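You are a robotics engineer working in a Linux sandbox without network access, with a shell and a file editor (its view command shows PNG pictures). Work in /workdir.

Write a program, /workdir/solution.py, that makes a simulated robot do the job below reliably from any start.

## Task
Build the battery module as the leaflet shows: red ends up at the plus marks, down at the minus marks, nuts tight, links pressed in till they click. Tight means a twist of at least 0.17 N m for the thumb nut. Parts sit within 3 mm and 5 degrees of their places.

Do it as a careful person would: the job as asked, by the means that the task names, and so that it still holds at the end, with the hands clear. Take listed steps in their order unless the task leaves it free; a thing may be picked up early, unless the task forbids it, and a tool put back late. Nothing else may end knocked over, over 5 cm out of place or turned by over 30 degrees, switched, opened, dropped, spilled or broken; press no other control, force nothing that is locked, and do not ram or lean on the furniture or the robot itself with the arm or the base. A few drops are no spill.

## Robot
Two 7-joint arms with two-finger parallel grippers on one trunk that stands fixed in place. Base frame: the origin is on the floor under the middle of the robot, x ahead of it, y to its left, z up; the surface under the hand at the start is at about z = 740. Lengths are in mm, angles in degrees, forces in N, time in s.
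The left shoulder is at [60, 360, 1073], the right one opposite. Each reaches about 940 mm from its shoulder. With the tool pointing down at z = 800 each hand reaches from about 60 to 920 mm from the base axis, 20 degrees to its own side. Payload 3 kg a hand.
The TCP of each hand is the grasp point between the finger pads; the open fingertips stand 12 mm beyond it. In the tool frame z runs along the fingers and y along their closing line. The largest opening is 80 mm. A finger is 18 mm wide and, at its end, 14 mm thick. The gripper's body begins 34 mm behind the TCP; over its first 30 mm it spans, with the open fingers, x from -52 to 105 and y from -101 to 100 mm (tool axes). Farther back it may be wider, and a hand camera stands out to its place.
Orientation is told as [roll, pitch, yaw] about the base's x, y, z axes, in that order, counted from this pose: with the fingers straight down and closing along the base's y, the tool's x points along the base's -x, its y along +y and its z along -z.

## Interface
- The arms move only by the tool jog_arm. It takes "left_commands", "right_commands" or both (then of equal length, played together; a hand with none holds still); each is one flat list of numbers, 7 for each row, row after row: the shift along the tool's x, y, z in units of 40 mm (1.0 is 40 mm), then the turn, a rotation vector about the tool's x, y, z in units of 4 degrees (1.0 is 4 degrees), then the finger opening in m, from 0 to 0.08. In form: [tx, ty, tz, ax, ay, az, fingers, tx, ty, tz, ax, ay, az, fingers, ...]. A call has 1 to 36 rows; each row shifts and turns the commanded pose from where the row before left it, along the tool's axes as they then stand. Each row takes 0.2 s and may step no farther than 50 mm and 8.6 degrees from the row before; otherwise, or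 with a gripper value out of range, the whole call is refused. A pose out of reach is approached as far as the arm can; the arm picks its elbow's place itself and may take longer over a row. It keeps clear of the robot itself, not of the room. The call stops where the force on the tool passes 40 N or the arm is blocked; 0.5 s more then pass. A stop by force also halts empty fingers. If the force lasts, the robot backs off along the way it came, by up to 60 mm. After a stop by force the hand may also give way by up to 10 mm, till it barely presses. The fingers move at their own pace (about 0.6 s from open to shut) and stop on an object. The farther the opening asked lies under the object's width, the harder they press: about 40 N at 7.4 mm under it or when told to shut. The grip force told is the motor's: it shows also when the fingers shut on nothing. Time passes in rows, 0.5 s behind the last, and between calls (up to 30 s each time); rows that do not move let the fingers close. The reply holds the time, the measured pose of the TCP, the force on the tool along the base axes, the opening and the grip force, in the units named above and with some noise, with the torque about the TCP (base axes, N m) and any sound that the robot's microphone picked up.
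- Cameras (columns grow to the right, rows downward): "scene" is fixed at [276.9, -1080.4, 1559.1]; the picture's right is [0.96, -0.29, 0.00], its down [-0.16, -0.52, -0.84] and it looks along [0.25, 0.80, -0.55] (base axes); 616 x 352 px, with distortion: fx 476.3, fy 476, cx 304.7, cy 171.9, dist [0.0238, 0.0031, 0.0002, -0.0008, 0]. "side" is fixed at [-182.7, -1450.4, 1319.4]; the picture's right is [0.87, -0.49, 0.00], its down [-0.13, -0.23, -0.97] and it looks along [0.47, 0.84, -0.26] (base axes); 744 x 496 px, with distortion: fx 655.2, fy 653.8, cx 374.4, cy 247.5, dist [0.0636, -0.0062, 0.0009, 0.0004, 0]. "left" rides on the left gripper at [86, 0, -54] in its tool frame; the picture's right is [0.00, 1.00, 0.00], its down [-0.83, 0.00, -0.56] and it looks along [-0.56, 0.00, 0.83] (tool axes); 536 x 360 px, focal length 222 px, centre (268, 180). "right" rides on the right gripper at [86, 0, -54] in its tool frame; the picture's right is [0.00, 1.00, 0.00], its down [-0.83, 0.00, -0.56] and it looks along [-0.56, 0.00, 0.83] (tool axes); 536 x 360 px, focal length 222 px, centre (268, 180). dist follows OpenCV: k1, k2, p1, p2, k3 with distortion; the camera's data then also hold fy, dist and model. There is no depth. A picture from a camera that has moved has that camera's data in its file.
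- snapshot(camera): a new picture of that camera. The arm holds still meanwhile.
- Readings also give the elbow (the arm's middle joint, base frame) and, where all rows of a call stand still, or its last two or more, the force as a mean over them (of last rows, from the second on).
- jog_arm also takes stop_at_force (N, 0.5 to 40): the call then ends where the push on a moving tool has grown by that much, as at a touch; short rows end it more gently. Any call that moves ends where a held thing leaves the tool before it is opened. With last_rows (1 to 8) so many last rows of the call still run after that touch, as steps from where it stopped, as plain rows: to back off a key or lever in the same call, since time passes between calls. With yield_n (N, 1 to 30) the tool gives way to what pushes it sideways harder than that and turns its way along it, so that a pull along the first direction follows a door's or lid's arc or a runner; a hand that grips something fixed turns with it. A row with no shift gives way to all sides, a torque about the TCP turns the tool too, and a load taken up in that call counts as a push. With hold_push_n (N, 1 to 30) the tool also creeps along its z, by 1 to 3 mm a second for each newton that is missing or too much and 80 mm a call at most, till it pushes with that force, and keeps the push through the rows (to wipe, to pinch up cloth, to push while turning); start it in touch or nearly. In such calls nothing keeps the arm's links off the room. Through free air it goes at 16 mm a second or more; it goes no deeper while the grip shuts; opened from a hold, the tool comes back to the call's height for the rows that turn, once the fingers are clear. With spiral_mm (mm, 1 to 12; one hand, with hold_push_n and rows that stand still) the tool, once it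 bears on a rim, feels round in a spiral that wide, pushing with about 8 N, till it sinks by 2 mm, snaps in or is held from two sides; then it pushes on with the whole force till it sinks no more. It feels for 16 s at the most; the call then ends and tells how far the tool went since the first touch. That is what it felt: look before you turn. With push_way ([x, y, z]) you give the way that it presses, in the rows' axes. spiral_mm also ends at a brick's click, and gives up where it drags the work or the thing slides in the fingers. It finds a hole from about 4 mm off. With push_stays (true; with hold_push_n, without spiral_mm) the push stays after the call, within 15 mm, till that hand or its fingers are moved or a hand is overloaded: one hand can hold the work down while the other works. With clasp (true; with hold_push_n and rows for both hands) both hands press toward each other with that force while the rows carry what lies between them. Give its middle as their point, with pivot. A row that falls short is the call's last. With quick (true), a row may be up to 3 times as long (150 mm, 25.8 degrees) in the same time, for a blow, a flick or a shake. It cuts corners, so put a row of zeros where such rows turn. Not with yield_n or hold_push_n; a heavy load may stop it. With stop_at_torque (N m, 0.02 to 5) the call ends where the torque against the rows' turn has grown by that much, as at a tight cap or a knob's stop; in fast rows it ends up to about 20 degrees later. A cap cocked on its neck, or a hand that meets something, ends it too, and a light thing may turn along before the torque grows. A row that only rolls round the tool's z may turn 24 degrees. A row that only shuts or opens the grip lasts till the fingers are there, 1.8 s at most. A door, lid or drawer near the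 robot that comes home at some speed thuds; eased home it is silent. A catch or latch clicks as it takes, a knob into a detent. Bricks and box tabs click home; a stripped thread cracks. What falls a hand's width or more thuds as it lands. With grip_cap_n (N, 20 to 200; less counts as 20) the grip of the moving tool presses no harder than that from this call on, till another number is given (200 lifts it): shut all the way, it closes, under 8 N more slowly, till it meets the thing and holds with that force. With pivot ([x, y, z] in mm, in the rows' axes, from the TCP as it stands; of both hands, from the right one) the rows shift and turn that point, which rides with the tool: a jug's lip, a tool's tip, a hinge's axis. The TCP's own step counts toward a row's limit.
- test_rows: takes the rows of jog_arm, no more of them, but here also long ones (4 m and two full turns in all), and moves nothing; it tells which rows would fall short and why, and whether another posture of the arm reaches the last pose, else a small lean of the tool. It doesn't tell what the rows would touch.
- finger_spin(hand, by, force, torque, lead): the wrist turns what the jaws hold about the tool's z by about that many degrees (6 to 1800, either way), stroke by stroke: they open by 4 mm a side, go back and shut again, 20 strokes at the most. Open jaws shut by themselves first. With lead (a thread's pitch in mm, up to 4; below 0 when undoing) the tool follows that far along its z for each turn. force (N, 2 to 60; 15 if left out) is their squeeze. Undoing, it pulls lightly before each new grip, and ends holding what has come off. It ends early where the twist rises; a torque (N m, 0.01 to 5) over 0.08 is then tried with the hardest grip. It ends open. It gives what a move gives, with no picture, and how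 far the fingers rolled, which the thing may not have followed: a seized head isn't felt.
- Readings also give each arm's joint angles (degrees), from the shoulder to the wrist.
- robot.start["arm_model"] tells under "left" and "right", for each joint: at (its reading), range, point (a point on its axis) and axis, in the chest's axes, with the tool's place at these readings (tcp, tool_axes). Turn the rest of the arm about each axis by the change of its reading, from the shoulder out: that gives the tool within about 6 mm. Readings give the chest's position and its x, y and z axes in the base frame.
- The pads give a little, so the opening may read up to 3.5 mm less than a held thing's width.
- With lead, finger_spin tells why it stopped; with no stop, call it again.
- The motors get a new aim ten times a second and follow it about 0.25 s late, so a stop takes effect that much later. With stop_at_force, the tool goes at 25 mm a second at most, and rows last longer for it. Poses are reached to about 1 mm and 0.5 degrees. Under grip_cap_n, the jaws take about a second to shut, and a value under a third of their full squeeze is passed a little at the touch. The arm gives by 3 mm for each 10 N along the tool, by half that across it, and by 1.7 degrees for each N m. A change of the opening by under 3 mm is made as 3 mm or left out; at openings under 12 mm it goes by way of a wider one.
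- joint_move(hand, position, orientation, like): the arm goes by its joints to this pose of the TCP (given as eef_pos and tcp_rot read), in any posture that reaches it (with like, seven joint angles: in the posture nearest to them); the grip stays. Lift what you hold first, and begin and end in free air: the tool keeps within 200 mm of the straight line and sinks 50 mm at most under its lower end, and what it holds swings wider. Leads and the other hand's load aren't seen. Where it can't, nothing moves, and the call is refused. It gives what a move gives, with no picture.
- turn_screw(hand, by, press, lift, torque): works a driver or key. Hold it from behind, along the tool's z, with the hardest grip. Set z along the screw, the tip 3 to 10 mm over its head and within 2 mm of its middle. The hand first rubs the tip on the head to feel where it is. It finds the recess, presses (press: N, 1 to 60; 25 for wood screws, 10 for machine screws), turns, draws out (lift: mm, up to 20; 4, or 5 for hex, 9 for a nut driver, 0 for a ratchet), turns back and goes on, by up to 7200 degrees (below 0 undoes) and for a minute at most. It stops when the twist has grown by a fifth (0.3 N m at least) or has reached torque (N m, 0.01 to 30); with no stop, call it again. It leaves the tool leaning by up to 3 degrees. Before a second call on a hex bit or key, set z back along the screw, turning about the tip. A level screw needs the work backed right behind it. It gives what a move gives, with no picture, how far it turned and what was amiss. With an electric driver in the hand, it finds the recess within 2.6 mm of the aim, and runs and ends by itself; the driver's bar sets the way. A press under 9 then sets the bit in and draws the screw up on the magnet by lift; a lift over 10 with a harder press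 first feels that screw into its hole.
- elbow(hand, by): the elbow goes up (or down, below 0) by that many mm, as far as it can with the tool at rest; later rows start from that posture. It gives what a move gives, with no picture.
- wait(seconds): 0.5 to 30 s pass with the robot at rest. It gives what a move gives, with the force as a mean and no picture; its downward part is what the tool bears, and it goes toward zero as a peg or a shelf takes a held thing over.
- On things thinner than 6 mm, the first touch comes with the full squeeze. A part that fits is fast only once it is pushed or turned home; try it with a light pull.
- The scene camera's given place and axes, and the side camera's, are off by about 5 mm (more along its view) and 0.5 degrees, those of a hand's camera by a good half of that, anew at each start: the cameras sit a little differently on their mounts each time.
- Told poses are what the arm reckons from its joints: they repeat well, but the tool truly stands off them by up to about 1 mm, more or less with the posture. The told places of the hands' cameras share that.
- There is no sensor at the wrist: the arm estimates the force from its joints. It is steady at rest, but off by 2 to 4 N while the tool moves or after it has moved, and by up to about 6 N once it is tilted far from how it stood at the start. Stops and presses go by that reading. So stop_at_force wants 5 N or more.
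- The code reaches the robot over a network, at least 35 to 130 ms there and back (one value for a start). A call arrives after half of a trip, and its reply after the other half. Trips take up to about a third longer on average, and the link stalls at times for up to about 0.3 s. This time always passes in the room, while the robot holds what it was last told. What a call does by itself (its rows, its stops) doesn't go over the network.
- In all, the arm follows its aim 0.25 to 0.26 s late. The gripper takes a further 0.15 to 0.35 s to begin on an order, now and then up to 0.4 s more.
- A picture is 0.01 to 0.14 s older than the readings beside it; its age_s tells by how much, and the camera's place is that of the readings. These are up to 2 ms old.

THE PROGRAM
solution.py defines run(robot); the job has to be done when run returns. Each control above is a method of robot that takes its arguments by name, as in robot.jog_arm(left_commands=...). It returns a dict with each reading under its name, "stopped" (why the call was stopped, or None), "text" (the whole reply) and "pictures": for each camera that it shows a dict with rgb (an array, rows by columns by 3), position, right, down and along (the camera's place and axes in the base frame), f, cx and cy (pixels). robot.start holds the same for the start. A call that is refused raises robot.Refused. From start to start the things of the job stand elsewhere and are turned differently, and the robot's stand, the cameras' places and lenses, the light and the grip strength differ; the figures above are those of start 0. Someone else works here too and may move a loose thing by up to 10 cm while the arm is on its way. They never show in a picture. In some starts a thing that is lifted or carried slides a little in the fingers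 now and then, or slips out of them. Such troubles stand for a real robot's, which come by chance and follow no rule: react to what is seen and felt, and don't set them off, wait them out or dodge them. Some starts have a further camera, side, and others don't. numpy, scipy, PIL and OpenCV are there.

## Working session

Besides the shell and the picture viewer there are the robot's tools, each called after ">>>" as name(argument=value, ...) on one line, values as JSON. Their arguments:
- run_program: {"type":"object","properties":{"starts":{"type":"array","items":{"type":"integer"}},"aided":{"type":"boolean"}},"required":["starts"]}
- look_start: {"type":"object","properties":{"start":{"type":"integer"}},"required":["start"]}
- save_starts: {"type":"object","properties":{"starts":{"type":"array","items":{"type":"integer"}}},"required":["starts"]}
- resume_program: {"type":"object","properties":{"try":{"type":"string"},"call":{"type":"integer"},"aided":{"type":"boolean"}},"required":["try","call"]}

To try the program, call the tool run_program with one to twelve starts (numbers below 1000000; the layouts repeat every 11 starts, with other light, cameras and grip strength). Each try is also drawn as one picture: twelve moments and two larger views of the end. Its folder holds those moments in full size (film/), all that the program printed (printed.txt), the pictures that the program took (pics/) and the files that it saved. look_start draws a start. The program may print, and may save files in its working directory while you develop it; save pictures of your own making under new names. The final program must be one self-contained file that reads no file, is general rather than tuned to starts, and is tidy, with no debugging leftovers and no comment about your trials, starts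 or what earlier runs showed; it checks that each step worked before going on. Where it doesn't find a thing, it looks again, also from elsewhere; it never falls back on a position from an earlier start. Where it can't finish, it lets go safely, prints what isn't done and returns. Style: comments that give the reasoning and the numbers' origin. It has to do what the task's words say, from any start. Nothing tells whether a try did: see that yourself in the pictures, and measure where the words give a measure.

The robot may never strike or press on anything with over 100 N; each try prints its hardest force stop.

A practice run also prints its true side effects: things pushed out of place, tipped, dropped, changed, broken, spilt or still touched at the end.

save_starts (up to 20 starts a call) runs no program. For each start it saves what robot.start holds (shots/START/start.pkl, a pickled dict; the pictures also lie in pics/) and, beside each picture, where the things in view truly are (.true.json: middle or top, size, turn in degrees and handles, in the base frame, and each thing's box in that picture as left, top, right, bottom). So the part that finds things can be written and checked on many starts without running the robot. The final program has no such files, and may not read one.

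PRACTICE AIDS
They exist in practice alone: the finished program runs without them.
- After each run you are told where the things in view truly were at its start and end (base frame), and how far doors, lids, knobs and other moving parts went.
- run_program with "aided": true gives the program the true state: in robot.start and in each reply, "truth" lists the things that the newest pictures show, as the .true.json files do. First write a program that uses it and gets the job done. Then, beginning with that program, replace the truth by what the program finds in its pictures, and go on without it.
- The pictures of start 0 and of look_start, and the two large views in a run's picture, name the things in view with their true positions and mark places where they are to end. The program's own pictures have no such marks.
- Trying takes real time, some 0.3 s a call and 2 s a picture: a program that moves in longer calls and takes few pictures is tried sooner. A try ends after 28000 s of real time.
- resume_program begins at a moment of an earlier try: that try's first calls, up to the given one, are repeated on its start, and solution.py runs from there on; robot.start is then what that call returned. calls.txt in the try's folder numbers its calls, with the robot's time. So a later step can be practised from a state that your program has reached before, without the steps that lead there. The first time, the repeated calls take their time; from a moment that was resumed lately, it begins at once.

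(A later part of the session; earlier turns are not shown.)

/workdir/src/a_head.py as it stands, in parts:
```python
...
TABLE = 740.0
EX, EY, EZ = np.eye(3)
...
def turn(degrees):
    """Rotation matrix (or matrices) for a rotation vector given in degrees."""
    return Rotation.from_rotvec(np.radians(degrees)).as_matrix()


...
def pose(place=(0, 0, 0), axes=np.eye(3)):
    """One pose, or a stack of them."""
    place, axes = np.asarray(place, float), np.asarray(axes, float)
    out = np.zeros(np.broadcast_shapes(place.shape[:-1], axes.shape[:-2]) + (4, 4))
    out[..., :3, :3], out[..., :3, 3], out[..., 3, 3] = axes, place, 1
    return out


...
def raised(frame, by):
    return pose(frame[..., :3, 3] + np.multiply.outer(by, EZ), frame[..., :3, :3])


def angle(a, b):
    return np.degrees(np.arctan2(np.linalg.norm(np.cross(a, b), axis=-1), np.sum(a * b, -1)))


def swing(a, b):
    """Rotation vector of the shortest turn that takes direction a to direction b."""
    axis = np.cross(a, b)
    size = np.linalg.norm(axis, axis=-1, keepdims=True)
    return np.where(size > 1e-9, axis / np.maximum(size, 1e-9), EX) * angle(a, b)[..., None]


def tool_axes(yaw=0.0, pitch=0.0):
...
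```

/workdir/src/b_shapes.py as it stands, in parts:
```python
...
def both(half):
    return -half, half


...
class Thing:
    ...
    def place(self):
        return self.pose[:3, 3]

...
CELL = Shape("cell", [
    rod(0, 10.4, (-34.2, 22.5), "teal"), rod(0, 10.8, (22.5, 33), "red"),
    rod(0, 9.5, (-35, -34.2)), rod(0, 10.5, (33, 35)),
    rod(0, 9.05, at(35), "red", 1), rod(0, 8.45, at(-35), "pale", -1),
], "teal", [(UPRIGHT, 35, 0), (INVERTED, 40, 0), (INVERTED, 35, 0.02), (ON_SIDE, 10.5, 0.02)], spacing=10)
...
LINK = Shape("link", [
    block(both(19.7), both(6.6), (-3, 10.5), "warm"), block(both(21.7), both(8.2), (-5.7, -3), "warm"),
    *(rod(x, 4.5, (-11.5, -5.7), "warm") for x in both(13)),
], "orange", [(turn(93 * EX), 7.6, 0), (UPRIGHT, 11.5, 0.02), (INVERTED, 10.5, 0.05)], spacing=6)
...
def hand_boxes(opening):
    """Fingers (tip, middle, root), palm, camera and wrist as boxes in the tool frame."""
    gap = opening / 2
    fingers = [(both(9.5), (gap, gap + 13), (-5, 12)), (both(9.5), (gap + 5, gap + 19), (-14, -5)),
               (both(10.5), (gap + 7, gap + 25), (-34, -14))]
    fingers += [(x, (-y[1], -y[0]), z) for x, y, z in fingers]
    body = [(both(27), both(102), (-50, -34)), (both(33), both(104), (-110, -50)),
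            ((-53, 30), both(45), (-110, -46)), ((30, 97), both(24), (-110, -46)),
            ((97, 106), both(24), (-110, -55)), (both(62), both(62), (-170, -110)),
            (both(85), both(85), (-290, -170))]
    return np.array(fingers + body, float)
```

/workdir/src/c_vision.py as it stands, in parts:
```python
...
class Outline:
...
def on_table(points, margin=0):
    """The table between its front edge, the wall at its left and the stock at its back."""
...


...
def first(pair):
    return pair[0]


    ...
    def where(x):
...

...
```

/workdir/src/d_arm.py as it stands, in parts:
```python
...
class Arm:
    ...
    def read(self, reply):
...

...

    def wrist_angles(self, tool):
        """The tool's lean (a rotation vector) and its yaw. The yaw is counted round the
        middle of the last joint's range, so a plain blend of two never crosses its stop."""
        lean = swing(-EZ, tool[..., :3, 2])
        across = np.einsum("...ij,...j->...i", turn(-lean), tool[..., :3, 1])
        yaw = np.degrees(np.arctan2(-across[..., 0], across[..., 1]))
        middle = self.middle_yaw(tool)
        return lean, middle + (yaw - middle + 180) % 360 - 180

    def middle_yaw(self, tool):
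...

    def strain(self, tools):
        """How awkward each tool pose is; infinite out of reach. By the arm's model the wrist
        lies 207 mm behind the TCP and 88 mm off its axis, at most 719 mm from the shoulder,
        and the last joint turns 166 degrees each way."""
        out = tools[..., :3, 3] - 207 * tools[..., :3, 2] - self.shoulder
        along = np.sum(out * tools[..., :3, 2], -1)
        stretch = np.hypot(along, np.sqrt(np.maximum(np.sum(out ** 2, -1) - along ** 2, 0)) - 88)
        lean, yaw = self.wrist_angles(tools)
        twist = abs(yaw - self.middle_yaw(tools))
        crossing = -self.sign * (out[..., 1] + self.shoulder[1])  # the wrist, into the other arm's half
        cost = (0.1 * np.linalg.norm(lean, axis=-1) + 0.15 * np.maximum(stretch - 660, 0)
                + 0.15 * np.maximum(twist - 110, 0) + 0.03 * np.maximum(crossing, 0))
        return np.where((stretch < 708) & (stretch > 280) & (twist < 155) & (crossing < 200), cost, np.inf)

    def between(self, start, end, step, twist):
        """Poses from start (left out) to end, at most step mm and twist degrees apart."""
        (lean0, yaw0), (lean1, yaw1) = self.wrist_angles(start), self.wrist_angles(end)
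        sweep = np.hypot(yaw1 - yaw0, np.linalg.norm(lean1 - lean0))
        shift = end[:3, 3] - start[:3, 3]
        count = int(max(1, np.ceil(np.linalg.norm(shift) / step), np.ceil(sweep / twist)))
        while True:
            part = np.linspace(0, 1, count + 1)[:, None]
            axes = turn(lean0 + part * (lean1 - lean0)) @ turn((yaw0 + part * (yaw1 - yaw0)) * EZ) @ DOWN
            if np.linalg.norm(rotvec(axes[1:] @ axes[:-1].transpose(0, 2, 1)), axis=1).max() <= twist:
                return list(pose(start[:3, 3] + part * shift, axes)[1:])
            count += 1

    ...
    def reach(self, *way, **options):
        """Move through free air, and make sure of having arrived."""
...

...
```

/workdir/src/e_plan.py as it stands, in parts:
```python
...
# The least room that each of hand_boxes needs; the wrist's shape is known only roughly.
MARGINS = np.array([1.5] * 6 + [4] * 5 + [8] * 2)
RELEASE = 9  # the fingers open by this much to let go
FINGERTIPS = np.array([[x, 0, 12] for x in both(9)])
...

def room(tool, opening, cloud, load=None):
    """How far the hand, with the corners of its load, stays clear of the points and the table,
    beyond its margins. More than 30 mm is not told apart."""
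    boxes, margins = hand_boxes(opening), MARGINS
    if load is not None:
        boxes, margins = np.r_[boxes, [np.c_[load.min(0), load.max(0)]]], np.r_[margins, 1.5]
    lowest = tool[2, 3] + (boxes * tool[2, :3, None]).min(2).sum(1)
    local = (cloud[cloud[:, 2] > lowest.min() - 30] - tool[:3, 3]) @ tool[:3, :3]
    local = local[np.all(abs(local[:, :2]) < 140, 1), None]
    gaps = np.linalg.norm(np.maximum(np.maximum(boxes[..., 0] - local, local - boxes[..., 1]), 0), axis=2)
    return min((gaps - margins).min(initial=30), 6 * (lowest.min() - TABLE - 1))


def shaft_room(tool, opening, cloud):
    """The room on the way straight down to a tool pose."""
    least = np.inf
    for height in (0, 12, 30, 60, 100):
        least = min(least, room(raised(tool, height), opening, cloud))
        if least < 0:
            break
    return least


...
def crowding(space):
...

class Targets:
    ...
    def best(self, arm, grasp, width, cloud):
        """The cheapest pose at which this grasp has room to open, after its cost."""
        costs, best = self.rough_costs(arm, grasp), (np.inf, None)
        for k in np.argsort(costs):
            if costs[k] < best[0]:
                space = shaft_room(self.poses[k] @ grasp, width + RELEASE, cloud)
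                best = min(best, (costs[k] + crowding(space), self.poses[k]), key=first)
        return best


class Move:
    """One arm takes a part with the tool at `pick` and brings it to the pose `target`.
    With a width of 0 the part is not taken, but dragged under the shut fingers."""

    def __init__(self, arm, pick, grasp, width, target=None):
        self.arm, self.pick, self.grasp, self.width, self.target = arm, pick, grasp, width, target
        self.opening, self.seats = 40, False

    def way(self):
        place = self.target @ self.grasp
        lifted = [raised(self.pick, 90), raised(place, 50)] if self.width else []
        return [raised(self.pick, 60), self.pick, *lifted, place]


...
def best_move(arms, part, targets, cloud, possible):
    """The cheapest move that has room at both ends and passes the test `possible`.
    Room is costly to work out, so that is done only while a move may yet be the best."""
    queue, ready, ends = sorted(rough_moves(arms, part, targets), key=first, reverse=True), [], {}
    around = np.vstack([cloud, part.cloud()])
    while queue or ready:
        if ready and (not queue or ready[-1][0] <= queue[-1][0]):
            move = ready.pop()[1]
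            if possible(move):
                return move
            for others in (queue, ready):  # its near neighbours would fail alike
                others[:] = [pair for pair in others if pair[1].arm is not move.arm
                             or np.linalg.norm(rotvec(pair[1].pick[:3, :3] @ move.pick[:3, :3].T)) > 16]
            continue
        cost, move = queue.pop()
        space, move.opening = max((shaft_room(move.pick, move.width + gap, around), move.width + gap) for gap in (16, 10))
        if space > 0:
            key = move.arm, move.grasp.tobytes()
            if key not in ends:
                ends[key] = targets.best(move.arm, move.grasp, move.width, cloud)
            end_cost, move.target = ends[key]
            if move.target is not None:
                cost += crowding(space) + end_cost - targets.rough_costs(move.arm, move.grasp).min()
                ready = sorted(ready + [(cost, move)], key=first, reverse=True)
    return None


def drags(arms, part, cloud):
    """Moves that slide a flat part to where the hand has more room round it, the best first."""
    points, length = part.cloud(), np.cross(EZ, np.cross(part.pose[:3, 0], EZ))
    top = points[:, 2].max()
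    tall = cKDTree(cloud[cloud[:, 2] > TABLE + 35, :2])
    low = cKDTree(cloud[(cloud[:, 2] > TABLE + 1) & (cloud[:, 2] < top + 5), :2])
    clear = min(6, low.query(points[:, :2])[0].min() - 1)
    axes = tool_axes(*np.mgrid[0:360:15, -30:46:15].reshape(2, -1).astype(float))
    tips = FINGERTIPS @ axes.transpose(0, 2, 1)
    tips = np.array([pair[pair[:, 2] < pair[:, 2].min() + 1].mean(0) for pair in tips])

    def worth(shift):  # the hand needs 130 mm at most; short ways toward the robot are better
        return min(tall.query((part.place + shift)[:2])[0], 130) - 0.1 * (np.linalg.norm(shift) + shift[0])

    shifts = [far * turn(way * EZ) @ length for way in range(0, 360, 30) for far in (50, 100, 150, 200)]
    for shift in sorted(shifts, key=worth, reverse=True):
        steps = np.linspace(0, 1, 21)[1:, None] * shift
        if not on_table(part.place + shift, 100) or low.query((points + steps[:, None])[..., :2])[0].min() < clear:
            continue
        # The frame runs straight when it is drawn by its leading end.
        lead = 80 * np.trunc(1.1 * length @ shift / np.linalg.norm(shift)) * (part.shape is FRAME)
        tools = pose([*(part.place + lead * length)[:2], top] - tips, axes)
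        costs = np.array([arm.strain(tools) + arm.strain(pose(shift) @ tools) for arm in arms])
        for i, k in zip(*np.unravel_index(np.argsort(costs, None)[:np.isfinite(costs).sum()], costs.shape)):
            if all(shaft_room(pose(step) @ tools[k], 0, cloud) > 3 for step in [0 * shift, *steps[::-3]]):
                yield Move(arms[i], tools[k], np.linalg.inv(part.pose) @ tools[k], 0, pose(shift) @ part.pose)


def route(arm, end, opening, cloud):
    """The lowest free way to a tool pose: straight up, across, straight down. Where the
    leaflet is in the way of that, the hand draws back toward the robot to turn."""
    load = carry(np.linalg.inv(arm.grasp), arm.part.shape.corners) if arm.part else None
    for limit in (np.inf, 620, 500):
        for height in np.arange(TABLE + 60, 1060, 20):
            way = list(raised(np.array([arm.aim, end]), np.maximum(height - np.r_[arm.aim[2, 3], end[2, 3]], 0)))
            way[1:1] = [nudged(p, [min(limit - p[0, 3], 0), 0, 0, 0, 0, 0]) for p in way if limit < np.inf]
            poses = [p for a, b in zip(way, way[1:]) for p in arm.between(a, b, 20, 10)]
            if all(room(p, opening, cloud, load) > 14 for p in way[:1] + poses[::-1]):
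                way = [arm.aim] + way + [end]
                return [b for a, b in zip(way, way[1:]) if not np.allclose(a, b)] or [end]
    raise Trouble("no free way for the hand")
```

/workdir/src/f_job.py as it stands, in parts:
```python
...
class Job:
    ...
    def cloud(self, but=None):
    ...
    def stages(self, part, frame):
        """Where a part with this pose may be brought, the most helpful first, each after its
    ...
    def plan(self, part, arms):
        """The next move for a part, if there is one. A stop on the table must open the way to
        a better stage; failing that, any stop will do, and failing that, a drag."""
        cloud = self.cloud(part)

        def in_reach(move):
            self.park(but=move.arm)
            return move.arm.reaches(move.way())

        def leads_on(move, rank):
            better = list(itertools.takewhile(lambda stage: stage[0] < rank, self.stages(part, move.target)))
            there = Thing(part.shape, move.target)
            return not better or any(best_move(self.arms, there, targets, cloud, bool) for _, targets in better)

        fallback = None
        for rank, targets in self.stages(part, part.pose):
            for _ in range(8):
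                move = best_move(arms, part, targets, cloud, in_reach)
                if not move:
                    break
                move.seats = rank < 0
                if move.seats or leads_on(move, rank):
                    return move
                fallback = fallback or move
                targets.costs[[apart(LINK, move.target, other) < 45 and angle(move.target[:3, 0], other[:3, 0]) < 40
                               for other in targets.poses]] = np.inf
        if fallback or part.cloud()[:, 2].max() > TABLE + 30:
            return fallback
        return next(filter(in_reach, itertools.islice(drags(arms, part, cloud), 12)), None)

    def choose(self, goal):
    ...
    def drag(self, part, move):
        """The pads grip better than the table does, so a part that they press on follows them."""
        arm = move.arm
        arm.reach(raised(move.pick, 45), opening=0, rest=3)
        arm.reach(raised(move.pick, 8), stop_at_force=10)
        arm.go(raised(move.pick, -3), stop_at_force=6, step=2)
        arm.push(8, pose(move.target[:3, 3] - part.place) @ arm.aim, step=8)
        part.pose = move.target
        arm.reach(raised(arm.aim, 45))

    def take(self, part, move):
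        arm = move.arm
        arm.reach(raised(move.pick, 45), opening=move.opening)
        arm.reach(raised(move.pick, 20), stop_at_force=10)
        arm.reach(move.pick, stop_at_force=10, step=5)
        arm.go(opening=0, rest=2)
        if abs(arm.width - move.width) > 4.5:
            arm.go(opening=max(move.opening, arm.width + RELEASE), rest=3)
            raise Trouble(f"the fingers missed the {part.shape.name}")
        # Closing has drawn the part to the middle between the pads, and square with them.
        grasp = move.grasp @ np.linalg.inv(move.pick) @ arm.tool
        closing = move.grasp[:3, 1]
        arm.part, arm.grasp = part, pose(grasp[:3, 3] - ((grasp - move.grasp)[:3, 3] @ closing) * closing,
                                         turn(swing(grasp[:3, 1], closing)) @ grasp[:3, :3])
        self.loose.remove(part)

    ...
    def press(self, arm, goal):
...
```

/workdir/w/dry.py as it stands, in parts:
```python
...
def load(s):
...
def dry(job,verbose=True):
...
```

View /workdir/w/o.png

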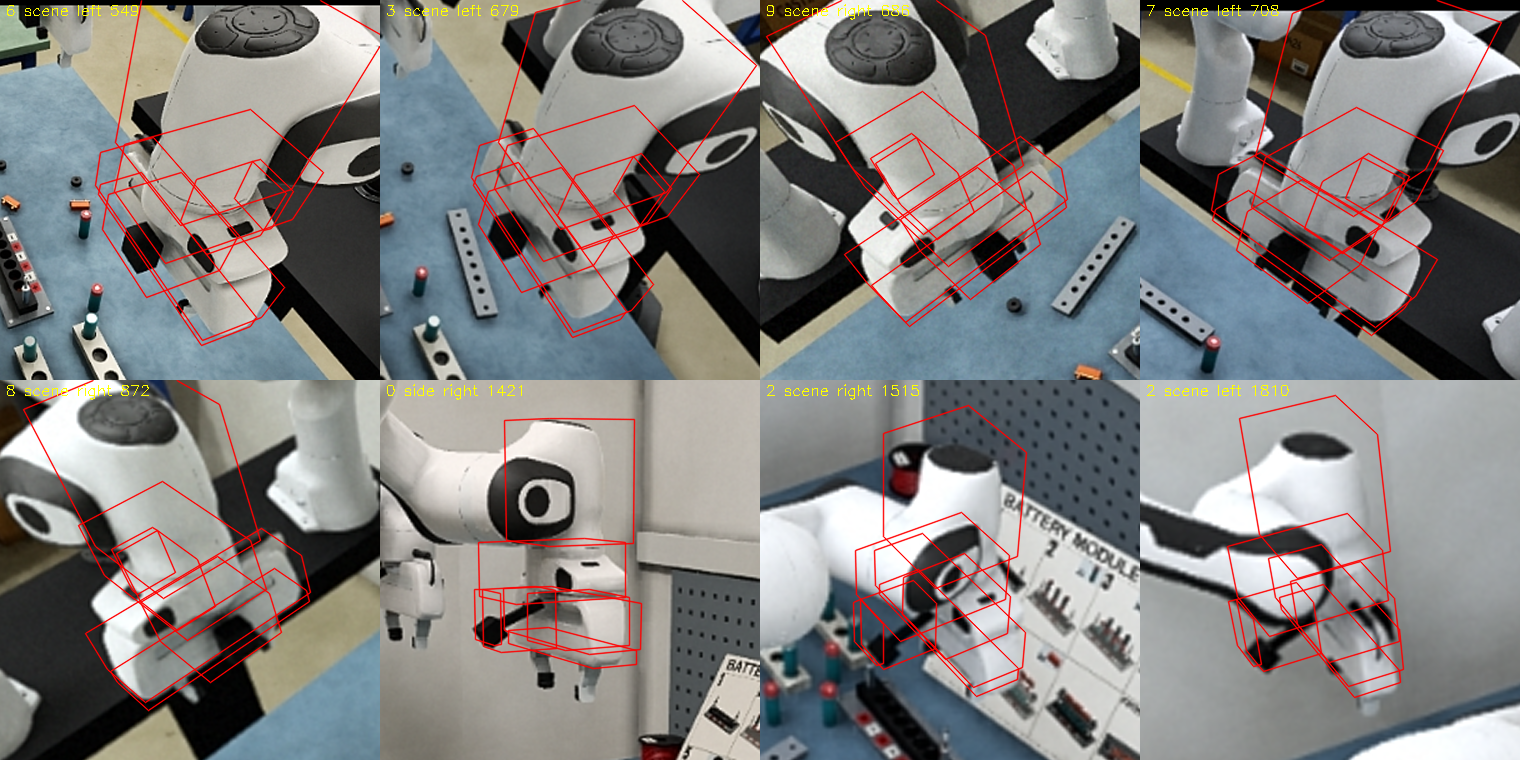

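```bash
cd /workdir; python3 - <<'EOF'
s=open('src/b_shapes.py').read()
a=s.index("    body = [(both(27)"); b=s.index("    return np.array(fingers + body")
s=s[:a]+'''    body = [(both(27), both(101), (-50, -34)), (both(32), both(102), (-100, -50)),
            ((-53, 30), both(24), (-100, -46)), ((30, 97), both(24), (-110, -46)),
            ((97, 106), both(24), (-110, -55)), (both(38), both(98), (-155, -100)),
            (both(46), both(46), (-290, -100))]
'''+s[b:]
open('src/b_shapes.py','w').write(s)

s=open('src/d_arm.py').read()
a=s.index("    def strain(self"); b=s.index("    def between(self")
s=s[:a]+'''    def wrist(self, tools):
        """The middle of the wrist. By the arm's model it lies 207 mm behind the TCP and 88 mm
        off the tool's axis, toward the shoulder."""
        axis = tools[..., :3, 2]
        behind = tools[..., :3, 3] - 207 * axis
        aside = np.cross(axis, np.cross(self.shoulder - behind, axis))
        return behind + 88 * aside / np.linalg.norm(aside, axis=-1, keepdims=True)

    def strain(self, tools):
        """How awkward each tool pose is; infinite out of reach. By the arm's model the wrist
        is at most 719 mm from the shoulder, and the last joint turns 166 degrees each way."""
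        stretch = np.linalg.norm(self.wrist(tools) - self.shoulder, axis=-1)
        lean, yaw = self.wrist_angles(tools)
        twist = abs(yaw - self.middle_yaw(tools))
        crossing = -self.sign * (tools[..., 1, 3] - 207 * tools[..., 1, 2])  # into the other arm's half
        cost = (0.1 * np.linalg.norm(lean, axis=-1) + 0.15 * np.maximum(stretch - 660, 0) + np.maximum(stretch - 705, 0)
                + 0.15 * np.maximum(twist - 110, 0) + 0.03 * np.maximum(crossing, 0))
        return np.where((stretch < 714) & (stretch > 280) & (twist < 155) & (crossing < 200), cost, np.inf)

'''+s[b:]
open('src/d_arm.py','w').write(s)

s=open('src/e_plan.py').read()
s=s.replace("MARGINS = np.array([1.5] * 6 + [4] * 5 + [8] * 2)","MARGINS = np.array([1.5] * 6 + [3] * 5 + [5] * 2)")
s=s.replace("def room(tool, opening, cloud, load=None):","def room(arm, tool, opening, cloud, load=None):")
s=s.replace('''    local = (cloud[cloud[:, 2] > lowest.min() - 30] - tool[:3, 3]) @ tool[:3, :3]
''','''    cloud, wrist = cloud[cloud[:, 2] > lowest.min() - 30], arm.wrist(tool)
    round_wrist = np.linalg.norm(cloud - wrist, axis=1).min(initial=wrist[2] - TABLE) - 70  # a ball of 60 mm radius
    local = (cloud - tool[:3, 3]) @ tool[:3, :3]
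''').replace("return min((gaps - margins).min(initial=30), 6 *","return min((gaps - margins).min(initial=30), round_wrist, 6 *")
s=s.replace("def shaft_room(tool,","def shaft_room(arm, tool,").replace("room(raised(tool, height), opening","room(arm, raised(tool, height), opening")
s=s.replace("shaft_room(self.poses[k]","shaft_room(arm, self.poses[k]").replace("shaft_room(move.pick,","shaft_room(move.arm, move.pick,").replace("all(room(p, opening","all(room(arm, p, opening")
a=s.index("def drags("); b=s.index("def route(")
s=s[:a]+'''def drags(arms, part, cloud):
    """Moves that slide a flat part over the table under the shut fingertips, the shortest
    first. It runs straight when it is pressed at its middle or at its leading end."""
    points, length = part.cloud(), np.cross(EZ, np.cross(part.pose[:3, 0], EZ))
    top = points[:, 2].max()
    low = cKDTree(cloud[(cloud[:, 2] > TABLE + 1) & (cloud[:, 2] < top + 5), :2])
    clear = min(6, low.query(points[:, :2])[0].min() - 1)
    axes = tool_axes(*np.mgrid[0:360:7.5, -30:46:5].reshape(2, -1))
    tips = np.array([pair[pair[:, 2] < pair[:, 2].min() + 1].mean(0) for pair in FINGERTIPS @ axes.transpose(0, 2, 1)])
    presses = []
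    for arm, end in itertools.product(arms, (0, -1, 1)):
        tools = pose([*(part.place + 0.65 * end * part.shape.lever * length)[:2], top] - tips, axes)
        for strain, tool in zip(arm.strain(tools), tools):
            if strain < np.inf:
                presses.append((strain + crowding(room(arm, tool, 0, cloud)), arm, end, tool))
    presses = sorted((press for press in presses if press[0] < np.inf), key=first)
    for far, way in itertools.product((30, 50, 80, 120, 160, 200), range(0, 360, 30)):
        shift = far * turn(way * EZ) @ length
        steps = np.linspace(0, 1, far // 10 + 1)[:, None] * shift
        if on_table(part.place + shift, 100) and low.query((points + steps[:, None])[..., :2])[0].min() > clear:
            for _, arm, end, tool in presses:
                if (not end or end * length @ shift > 0.8 * far) and arm.strain(pose(shift) @ tool) < np.inf and all(
                        shaft_room(arm, pose(step) @ tool, 0, cloud) > 0 for step in [*steps[::-2], steps[0]]):
                    yield Move(arm, tool, np.linalg.inv(part.pose) @ tool, 0, pose(shift) @ part.pose)
                    break


'''+s[b:]
open('src/e_plan.py','w').write(s)

s=open('src/f_job.py').read()
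s=s.replace('''        def leads_on(move, rank):
            better = list(itertools.takewhile(lambda stage: stage[0] < rank, self.stages(part, move.target)))
            there = Thing(part.shape, move.target)
''','''        def leads_on(move, rank=np.inf):
            better = list(itertools.takewhile(lambda stage: stage[0] < rank, self.stages(part, move.target)))
            there = Thing(part.shape, move.target)
''').replace('''        if fallback or part.cloud()[:, 2].max() > TABLE + 30:
            return fallback
        return next(filter(in_reach, itertools.islice(drags(arms, part, cloud), 12)), None)
''','''        if fallback or part.shape is CELL or part.cloud()[:, 2].max() > TABLE + 30:
            return fallback
        return next((move for move in drags(arms, part, cloud) if leads_on(move) and in_reach(move)), None)
''')
open('src/f_job.py','w').write(s)
EOF
export OMP_NUM_THREADS=1 OPENBLAS_NUM_THREADS=1; (timeout 400 python3 -u w/dry.py 5 > w/l1.txt 2>&1 &) ; timeout 400 python3 -u w/dry.py 6 8 > w/l2.txt 2>&1; sleep 5; cat w/l1.txt w/l2.txt 
```

```text
== start 5
cell 1     l [857. 149. 804.] l21^ y-172 o16 -> SEAT [770. 114. 819.] l21^ y-120 z940/3 0.8+0.0s
cell 3     l [760. 213. 804.] l9v y-124 o16 -> SEAT [770.  62. 818.] l9v y-45 z940/3 0.7+0.0s
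cell 5     l [638. 202. 804.] l15v y-40 o16 -> SEAT [770.  10. 818.] l15v y-45 z920/3 0.7+0.0s
cell 2     l [799. 242. 809.] l3v y-45 o16 -> SEAT [770.  88. 818.] l3v y-90 z940/3 0.8+0.0s
cell 4     l [690. 243. 809.] l3v y-94 o16 -> SEAT [770.  36. 818.] l3v y-90 z920/3 1.7+0.0s
cell 6     l [799. 327. 809.] l9v y-95 o16 -> SEAT [770. -16. 817.] l9v y-90 z940/3 1.5+0.0s
top frame  l [607.  11. 755.] l6v y-47 o16 -> SEAT [770.  49. 831.] l6v y-90 z920/3 0.0+0.0s
 thumb nut r [ 855. -208.  757.] l27v y15 o16 -> tab thumb nut [ 660. -200.  757.] l27v y60 z800/3 0.2+0.0s
 thumb nut r [ 660. -200.  756.] l0 y60 o16 -> SEAT [770. -49. 846.] l0 y90 z886/2 0.2+0.0s
 thumb nut r [ 731. -284.  756.] l0 y90 o16 -> tab thumb nut [620.   0. 756.] l0 y150 z840/3 0.2+0.0s
 thumb nut l [620.   0. 756.] l0 y-0 o16 -> SEAT [770. 147. 848.] l0 y-90 z888/2 0.2+0.0s
link 1-2   r [ 754. -121.  757.] l33v y14 o16 -> tab link [609.  -7. 757.] l33v y30 z880/3 1.1+0.1s
link 1-2   l [614.  10. 757.] l33v y-60 o16 -> tab link [610.   0. 763.] l57^ y-180 z803/2 1.3+0.0s
link 1-2   l [620.   0. 762.] l3v y-90 o16 -> SEAT [770. 101. 847.] l3v y-90 z887/2 0.5+0.0s
link 3-4   l [ 577. -135.  757.] l33v y-111 o16 -> tab link [610.   0. 763.] l57^ y-180 z803/2 1.3+0.0s
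link 3-4   l [620.   0. 763.] l9v y-90 o16 -> SEAT [770.  49. 847.] l9v y-90 z887/2 0.5+0.0s
   !! link 5-6 no link can be taken
== start 6
cell 1     r [ 761. -265.  767.] l0 y0 o40 -> DRAG top frame [ 771. -425.  767.] l0 y0 z807/2 36.1+0.0s
cell 1     l [801.  97. 804.] l15^ y-166 o16 -> SEAT [670. -35. 818.] l15^ y-120 z940/3 2.2+0.0s
cell 3     l [553.  42. 804.] l3v y-114 o16 -> SEAT [670. -87. 818.] l3v y-60 z900/3 0.1+0.0s
cell 5     r [ 496. -120.  804.] l0 y-3 o16 -> SEAT [ 670. -139.  818.] l0 y105 z858/2 0.1+0.0s
cell 2     l [700.  94. 809.] l0 y13 o16 -> SEAT [670. -61. 818.] l0 y-90 z940/3 0.1+0.0s
cell 4     r [590.  93. 809.] l0 y-0 o16 -> SEAT [ 670. -113.  818.] l0 y90 z920/3 0.2+0.0s
cell 6     l [700. 177. 809.] l18v y-7 o16 -> SEAT [ 670. -165.  818.] l18v y-75 z940/3 1.2+0.0s
top frame  r [ 770. -411.  755.] l9v y94 o16 -> SEAT [ 670. -160.  831.] l9v y90 z920/3 0.7+0.0s
 thumb nut r [ 590. -376.  756.] l0 y90 o16 -> SEAT [ 670. -198.  847.] l0 y90 z887/2 0.3+0.1s
 thumb nut r [ 447. -261.  756.] l0 y90 o16 -> SEAT [670.  -2. 847.] l0 y90 z887/2 0.3+0.0s
link 1-2   r [ 599. -260.  757.] l33v y28 o16 -> tab link [ 532. -115.  763.] l57^ y150 z820/3 1.7+0.2s
link 1-2   r [ 540. -120.  762.] l3v y60 o16 -> SEAT [670. -48. 846.] l3v y90 z886/2 1.6+0.1s
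link 3-4   r [ 680. -324.  755.] l9^ y-14 o16 -> tab link [ 660. -307.  755.] l9^ y90 z840/3 0.8+0.1s
link 3-4   r [ 648. -320.  757.] l33v y-0 o16 -> tab link [ 665. -328.  763.] l57^ y-60 z820/3 1.1+0.0s
link 3-4   r [ 660. -320.  761.] l0 y30 o16 -> SEAT [ 670. -100.  846.] l0 y90 z900/3 0.8+0.1s
link 5-6   r [ 473. -183.  758.] l54^ y70 o16 -> tab link [ 505. -209.  764.] l36v y120 z804/2 0.7+0.1s
link 5-6   r [ 500. -200.  761.] l0 y30 o16 -> SEAT [ 670. -152.  846.] l0 y90 z886/2 0.7+0.1s
== start 8
cell 1     r [ 861. -172.  757.] l33v y43 o10 -> tab link [490.   0. 763.] l57^ y180 z900/3 0.2+0.1s
cell 1     l [866. 114. 804.] l27^ y-179 o16 -> SEAT [770.  66. 817.] l27^ y-120 z920/3 1.0+0.0s
cell 3     l [603. 282. 804.] l15v y-113 o16 -> SEAT [770.  14. 818.] l15v y-45 z920/3 0.1+0.0s
cell 5     l [950. 277. 804.] l51v y-24 o16 -> tab cell [ 540. -120.  804.] l51v y-90 z940/3 1.1+0.1s
cell 5     r [ 540. -120.  804.] l6v y-0 o16 -> SEAT [770. -38. 818.] l6v y60 z858/2 0.5+0.0s
cell 2     l [800. 193. 809.] l6v y12 o16 -> SEAT [770.  40. 818.] l6v y-90 z940/3 0.8+0.0s
cell 4     l [690. 193. 809.] l6v y-95 o16 -> SEAT [770. -12. 818.] l6v y-90 z920/3 5.1+0.1s
cell 6     l [800. 277. 809.] l18v y-82 o16 -> SEAT [770. -64. 819.] l18v y-75 z940/3 1.2+0.2s
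top frame  l [599.  80. 756.] l12v y-70 o16 -> SEAT [770.   1. 832.] l12v y-90 z940/3 0.1+0.1s
 thumb nut r [ 760. -338.  756.] l0 y-0 o16 -> SEAT [770. -97. 848.] l0 y90 z888/2 0.5+0.0s
 thumb nut r [ 634. -325.  756.] l0 y90 o16 -> tab thumb nut [620.   0. 756.] l0 y60 z800/3 0.9+0.0s
 thumb nut l [620.   0. 756.] l0 y-0 o16 -> SEAT [770.  99. 846.] l0 y-90 z886/2 0.6+0.0s
link 1-2   l [500.   0. 764.] l21v y-90 o16 -> SEAT [770.  53. 848.] l21v y-90 z888/2 0.6+0.0s
link 3-4   r [ 647. -105.  757.] l24v y76 o16 -> tab link [607.   0. 757.] l24v y0 z820/3 2.3+0.0s
link 3-4   r [620. -12. 757.] l33v y90 o16 -> tab link [610.   0. 763.] l57^ y180 z803/2 1.5+0.1s
link 3-4   r [620.   0. 763.] l12v y90 o16 -> SEAT [770.   1. 848.] l12v y90 z888/2 1.4+0.1s
link 5-6   r [ 694. -184.  757.] l33v y-10 o16 -> tab link [ 652. -195.  763.] l57^ y150 z803/2 0.8+0.1s
link 5-6   r [ 660. -200.  764.] l21v y60 o16 -> SEAT [770. -51. 849.] l21v y90 z900/3 0.6+0.0s
```

```bash
cd /workdir; cat > w/t.py <<'EOF'
import sys,pickle; sys.argv=sys.argv[:1]
exec(open('/workdir/w/dry.py').read().split("if __name__")[0])
job=load(5); part=min(job.loose,key=lambda t:np.linalg.norm(t.place[:2]-(860,0)))
for drop in (0,1):
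  if drop: job.loose.remove(min(job.loose,key=lambda t:np.linalg.norm(t.place[:2]-(857,149))))
  cloud=job.cloud(part); length=part.pose[:3,0]; top=part.cloud()[:,2].max()
  G=np.mgrid[0:360:7.5, -30:61:5].reshape(2, -1)
  axes = tool_axes(*G)
  tips = np.array([pair[pair[:, 2] < pair[:, 2].min() + 1].mean(0) for pair in FINGERTIPS @ axes.transpose(0, 2, 1)])
  out=[]
  for arm,end in itertools.product(job.arms,(0,-1,1)):
    tools = pose([*(part.place + 0.65 * end * part.shape.lever * length)[:2], top] - tips, axes)
    st=np.linalg.norm(arm.wrist(tools)-arm.shoulder,axis=1)
    for k in np.flatnonzero(st<718): out.append((round(room(arm,tools[k],0,cloud),1),round(shaft_room(arm,tools[k],0,cloud),1),arm.side,end,G[:,k].tolist(),round(st[k]),round(arm.strain(tools[k]),1)))
  for o in sorted(out,reverse=True)[:10]: print(o)
  print([ (m.target[:2,3]-part.place[:2]).round().tolist() for m in drags(job.arms,part,cloud)])
  for dy in (30,50,80,120):
    print(dy,[bool(best_move(job.arms,Thing(LINK,pose([dx,dy,0])@part.pose),t,cloud,bool)) for dx in (0,-15,-30) for r,t in job.stages(part,part.pose) if r==1])
EOF
export OMP_NUM_THREADS=1 OPENBLAS_NUM_THREADS=1; python3 w/t.py
```

```text
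Traceback (most recent call last):
  File "/workdir/w/t.py", line 14, in <module>
    for k in np.flatnonzero(st<718): out.append((round(room(arm,tools[k],0,cloud),1),round(shaft_room(arm,tools[k],0,cloud),1),arm.side,end,G[:,k].tolist(),round(st[k]),round(arm.strain(tools[k]),1)))
                                                                                                                                                                         ~~~~~^^^^^^^^^^^^^^^^^^^^^^^^
TypeError: type numpy.ndarray doesn't define __round__ method
```

```bash
cd /workdir; sed -i 's/round(arm.strain(tools\[k\]),1)/round(float(arm.strain(tools[k])),1)/; s/round(room(arm,tools\[k\],0,cloud),1),round(shaft_room(arm,tools\[k\],0,cloud),1)/round(float(room(arm,tools[k],0,cloud)),1),round(float(shaft_room(arm,tools[k],0,cloud)),1)/' w/t.py; export OMP_NUM_THREADS=1 OPENBLAS_NUM_THREADS=1; python3 w/t.py
```

```text
(4.6, 4.6, 'left', 1, [120.0, 40.0], 718, inf)
(2.2, 2.2, 'left', 1, [120.0, 45.0], 713, inf)
(1.5, 1.5, 'left', 1, [127.5, 40.0], 712, inf)
(0.0, 0.0, 'left', 1, [127.5, 45.0], 707, inf)
(-0.6, -0.6, 'left', 1, [135.0, 45.0], 703, inf)
(-0.6, -0.6, 'left', 1, [135.0, 40.0], 708, inf)
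(-0.8, -0.8, 'left', 1, [135.0, 35.0], 714, inf)
(-2.8, -2.8, 'left', 0, [120.0, 50.0], 710, inf)
(-3.0, -3.0, 'right', -1, [255.0, 60.0], 717, inf)
(-3.0, -3.0, 'right', -1, [247.5, 60.0], 705, inf)
[]
30 [False, False, False, False, False, False]
50 [False, False, False, False, False, False]
80 [False, False, False, False, False, False]
120 [False, False, False, False, False, False]
(4.6, 4.6, 'left', 1, [120.0, 40.0], 718, inf)
(2.2, 2.2, 'left', 1, [120.0, 45.0], 713, inf)
(1.5, 1.5, 'left', 1, [127.5, 45.0], 707, inf)
(1.5, 1.5, 'left', 1, [127.5, 40.0], 712, inf)
(-0.6, -0.6, 'left', 1, [135.0, 45.0], 703, inf)
(-0.6, -0.6, 'left', 1, [135.0, 40.0], 708, inf)
(-0.8, -0.8, 'left', 1, [135.0, 35.0], 714, inf)
(-2.8, -2.8, 'left', 0, [120.0, 50.0], 710, inf)
(-3.0, -3.0, 'right', -1, [255.0, 60.0], 717, inf)
(-3.0, -3.0, 'right', -1, [247.5, 60.0], 705, inf)
[]
30 [False, False, False, False, False, False]
50 [True, False, True, False, False, False]
80 [True, False, True, True, True, True]
120 [True, False, True, False, False, False]
```

```bash
cd /workdir; python3 - <<'EOF'
s=open('src/d_arm.py').read()
a=s.index("    def wrist_angles(self"); b=s.index("    def between(self")
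s=s[:a]+'''    def wrist(self, tools):
        """The middle of the wrist. By the arm's model it lies 207 mm behind the TCP and 88 mm
        off the tool's axis, toward the shoulder."""
        axis = tools[..., :3, 2]
        behind = tools[..., :3, 3] - 207 * axis
        aside = np.cross(axis, np.cross(self.shoulder - behind, axis))
        return behind + 88 * aside / np.linalg.norm(aside, axis=-1, keepdims=True)

    def last_joint(self, tools):
        """The last joint's angle from the middle of its range, which is 166 degrees each way."""
        local = np.einsum("...i,...ij->...j", self.wrist(tools) - tools[..., :3, 3], tools[..., :3, :3])
        return (np.degrees(np.arctan2(local[..., 1], local[..., 0])) + 45 * self.sign + 180) % 360 - 180

    def middle_yaw(self, tools):
        """The yaw of an upright tool with the last joint at the middle of its range."""
        out = tools[..., :3, 3] - 207 * tools[..., :3, 2] - self.shoulder
        return np.degrees(np.arctan2(out[..., 1], out[..., 0])) - 45 * self.sign

    def wrist_angles(self, tools):
        """The tool's lean (a rotation vector) and its yaw. The yaw is counted like the last
        joint's angle, so a plain blend of two never crosses that joint's stop."""
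        lean = swing(-EZ, tools[..., :3, 2])
        across = np.einsum("...ij,...j->...i", turn(-lean), tools[..., :3, 1])
        yaw = np.degrees(np.arctan2(-across[..., 0], across[..., 1]))
        near = self.middle_yaw(tools) + self.last_joint(tools)
        return lean, near + (yaw - near + 180) % 360 - 180

    def strain(self, tools):
        """How awkward each tool pose is; infinite out of reach, which ends where the wrist is
        719 mm from the shoulder."""
        stretch = np.linalg.norm(self.wrist(tools) - self.shoulder, axis=-1)
        twist = abs(self.last_joint(tools))
        crossing = -self.sign * (tools[..., 1, 3] - 207 * tools[..., 1, 2])  # into the other arm's half
        cost = (0.1 * angle(tools[..., :3, 2], -EZ) + 0.15 * np.maximum(stretch - 660, 0) + np.maximum(stretch - 705, 0)
                + 0.15 * np.maximum(twist - 110, 0) + 0.03 * np.maximum(crossing, 0))
        return np.where((stretch < 714) & (stretch > 280) & (twist < 158) & (crossing < 200), cost, np.inf)

'''+s[b:]
open('src/d_arm.py','w').write(s)

s=open('src/e_plan.py').read()
a=s.index("def drags("); b=s.index("def route(")
s=s[:a]+'''def drags(arms, part, cloud):
    """Moves that slide a flat part over the table under one fingertip of the open hand, the
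    shortest first. The part runs straight when it is pressed at its middle or its leading end."""
    points, length = part.cloud(), np.cross(EZ, np.cross(part.pose[:3, 0], EZ))
    top = points[:, 2].max()
    low = cKDTree(cloud[(cloud[:, 2] > TABLE + 1) & (cloud[:, 2] < top + 5), :2])
    clear = min(6, low.query(points[:, :2])[0].min() - 1)
    yaws, pitches, fingers = np.reshape(np.meshgrid(range(0, 360, 15), range(-30, 46, 6), both(46)), (3, -1))
    axes = tool_axes(yaws, pitches)
    tips = np.einsum("nij,jn->ni", axes, [-9 * np.sign(pitches), fingers, np.full(len(axes), 12)])  # the lowest edge
    presses = []
    for arm, end in itertools.product(arms, (0, -1, 1)):
        tools = pose([*(part.place + 0.55 * end * part.shape.lever * length)[:2], top] - tips, axes)
        presses += [(strain + crowding(room(arm, tool, 80, cloud)), arm, end, tool)
                    for strain, tool in zip(arm.strain(tools), tools) if strain < np.inf]
    presses = sorted((press for press in presses if press[0] < np.inf), key=first)[:100]
    for far, way in itertools.product((50, 80, 120, 180), range(0, 360, 30)):
        shift = far * turn(way * EZ) @ length
        steps = np.linspace(0, 1, far // 10 + 1)[:, None] * shift
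        if on_table(part.place + shift, 100) and low.query((points + steps[:, None])[..., :2])[0].min() > clear:
            for _, arm, end, tool in presses:
                if (not end or end * length @ shift > 0.8 * far) and arm.strain(pose(shift) @ tool) < np.inf and all(
                        shaft_room(arm, pose(step) @ tool, 80, cloud) > 0 for step in [*steps[::-2], steps[0]]):
                    yield Move(arm, tool, np.linalg.inv(part.pose) @ tool, 0, pose(shift) @ part.pose)
                    break


'''+s[b:]
s=s.replace("self.opening, self.seats = 40, False","self.opening, self.seats = 80, False").replace("but dragged under the shut fingers.","but dragged.")
open('src/e_plan.py','w').write(s)
s=open('src/f_job.py').read()
s=s.replace("        arm.reach(raised(move.pick, 45), opening=0, rest=3)\n","        arm.reach(raised(move.pick, 45), opening=move.opening)\n")
open('src/f_job.py','w').write(s)
EOF
python3 -c "
exec(open('/workdir/src/a_head.py').read()); print(tool_axes(0,30.)[:, 0], tool_axes(0,30.)[:,2])"
export OMP_NUM_THREADS=1 OPENBLAS_NUM_THREADS=1; (timeout 400 python3 -u w/dry.py 5 0 1 2 3 > w/l1.txt 2>&1 &) ; timeout 400 python3 -u w/dry.py 6 7 8 9 10 4 > w/l2.txt 2>&1; sleep 5; cat w/l1.txt w/l2.txt | grep -E '==|!!|DRAG|^cell.*tab'
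```

```text
[-0.8660254  0.         0.5      ] [-0.5        0.        -0.8660254]
== start 5
cell 3     l [876.  55. 771.] l36^ y-195 o80 -> DRAG link [889. 103. 771.] l36^ y-195 z811/2 1.4+0.1s
cell 3     l [878.  45. 757.] l36^ y-196 o16 -> tab link [577. 322. 757.] l36^ y-30 z900/3 2.1+0.1s
== start 0
cell 1     r [ 809. -191.  756.] l12^ y179 o16 -> tab link [ 592. -166.  756.] l12^ y-30 z900/3 0.8+0.1s
cell 1     r [ 814. -242.  756.] l9v y-0 o16 -> tab thumb nut [ 660. -400.  756.] l9v y30 z840/3 0.1+0.0s
== start 1
== start 2
== start 3
== start 6
cell 1     r [ 756. -238.  767.] l0 y0 o80 -> DRAG top frame [ 767. -418.  767.] l0 y0 z820/3 33.3+0.1s
== start 7
cell 1     r [ 747. -124.  757.] l21^ y207 o16 -> tab link [ 666. -308.  757.] l21^ y60 z840/3 1.1+0.1s
== start 8
cell 1     r [ 861. -172.  757.] l33v y43 o10 -> tab link [492.  -5. 763.] l57^ y210 z900/3 0.1+0.1s
cell 5     l [950. 277. 804.] l51v y-24 o16 -> tab cell [ 540. -160.  804.] l51v y-90 z940/3 2.0+0.1s
== start 9
cell 1     r [ 742. -139.  755.] l6^ y156 o16 -> tab link [367.  -0. 755.] l6^ y180 z900/3 0.5+0.1s
== start 10
== start 4
cell 1     r [ 714. -176.  754.] l0 y98 o16 -> tab link [373. -11. 754.] l0 y60 z880/3 0.2+0.1s
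```

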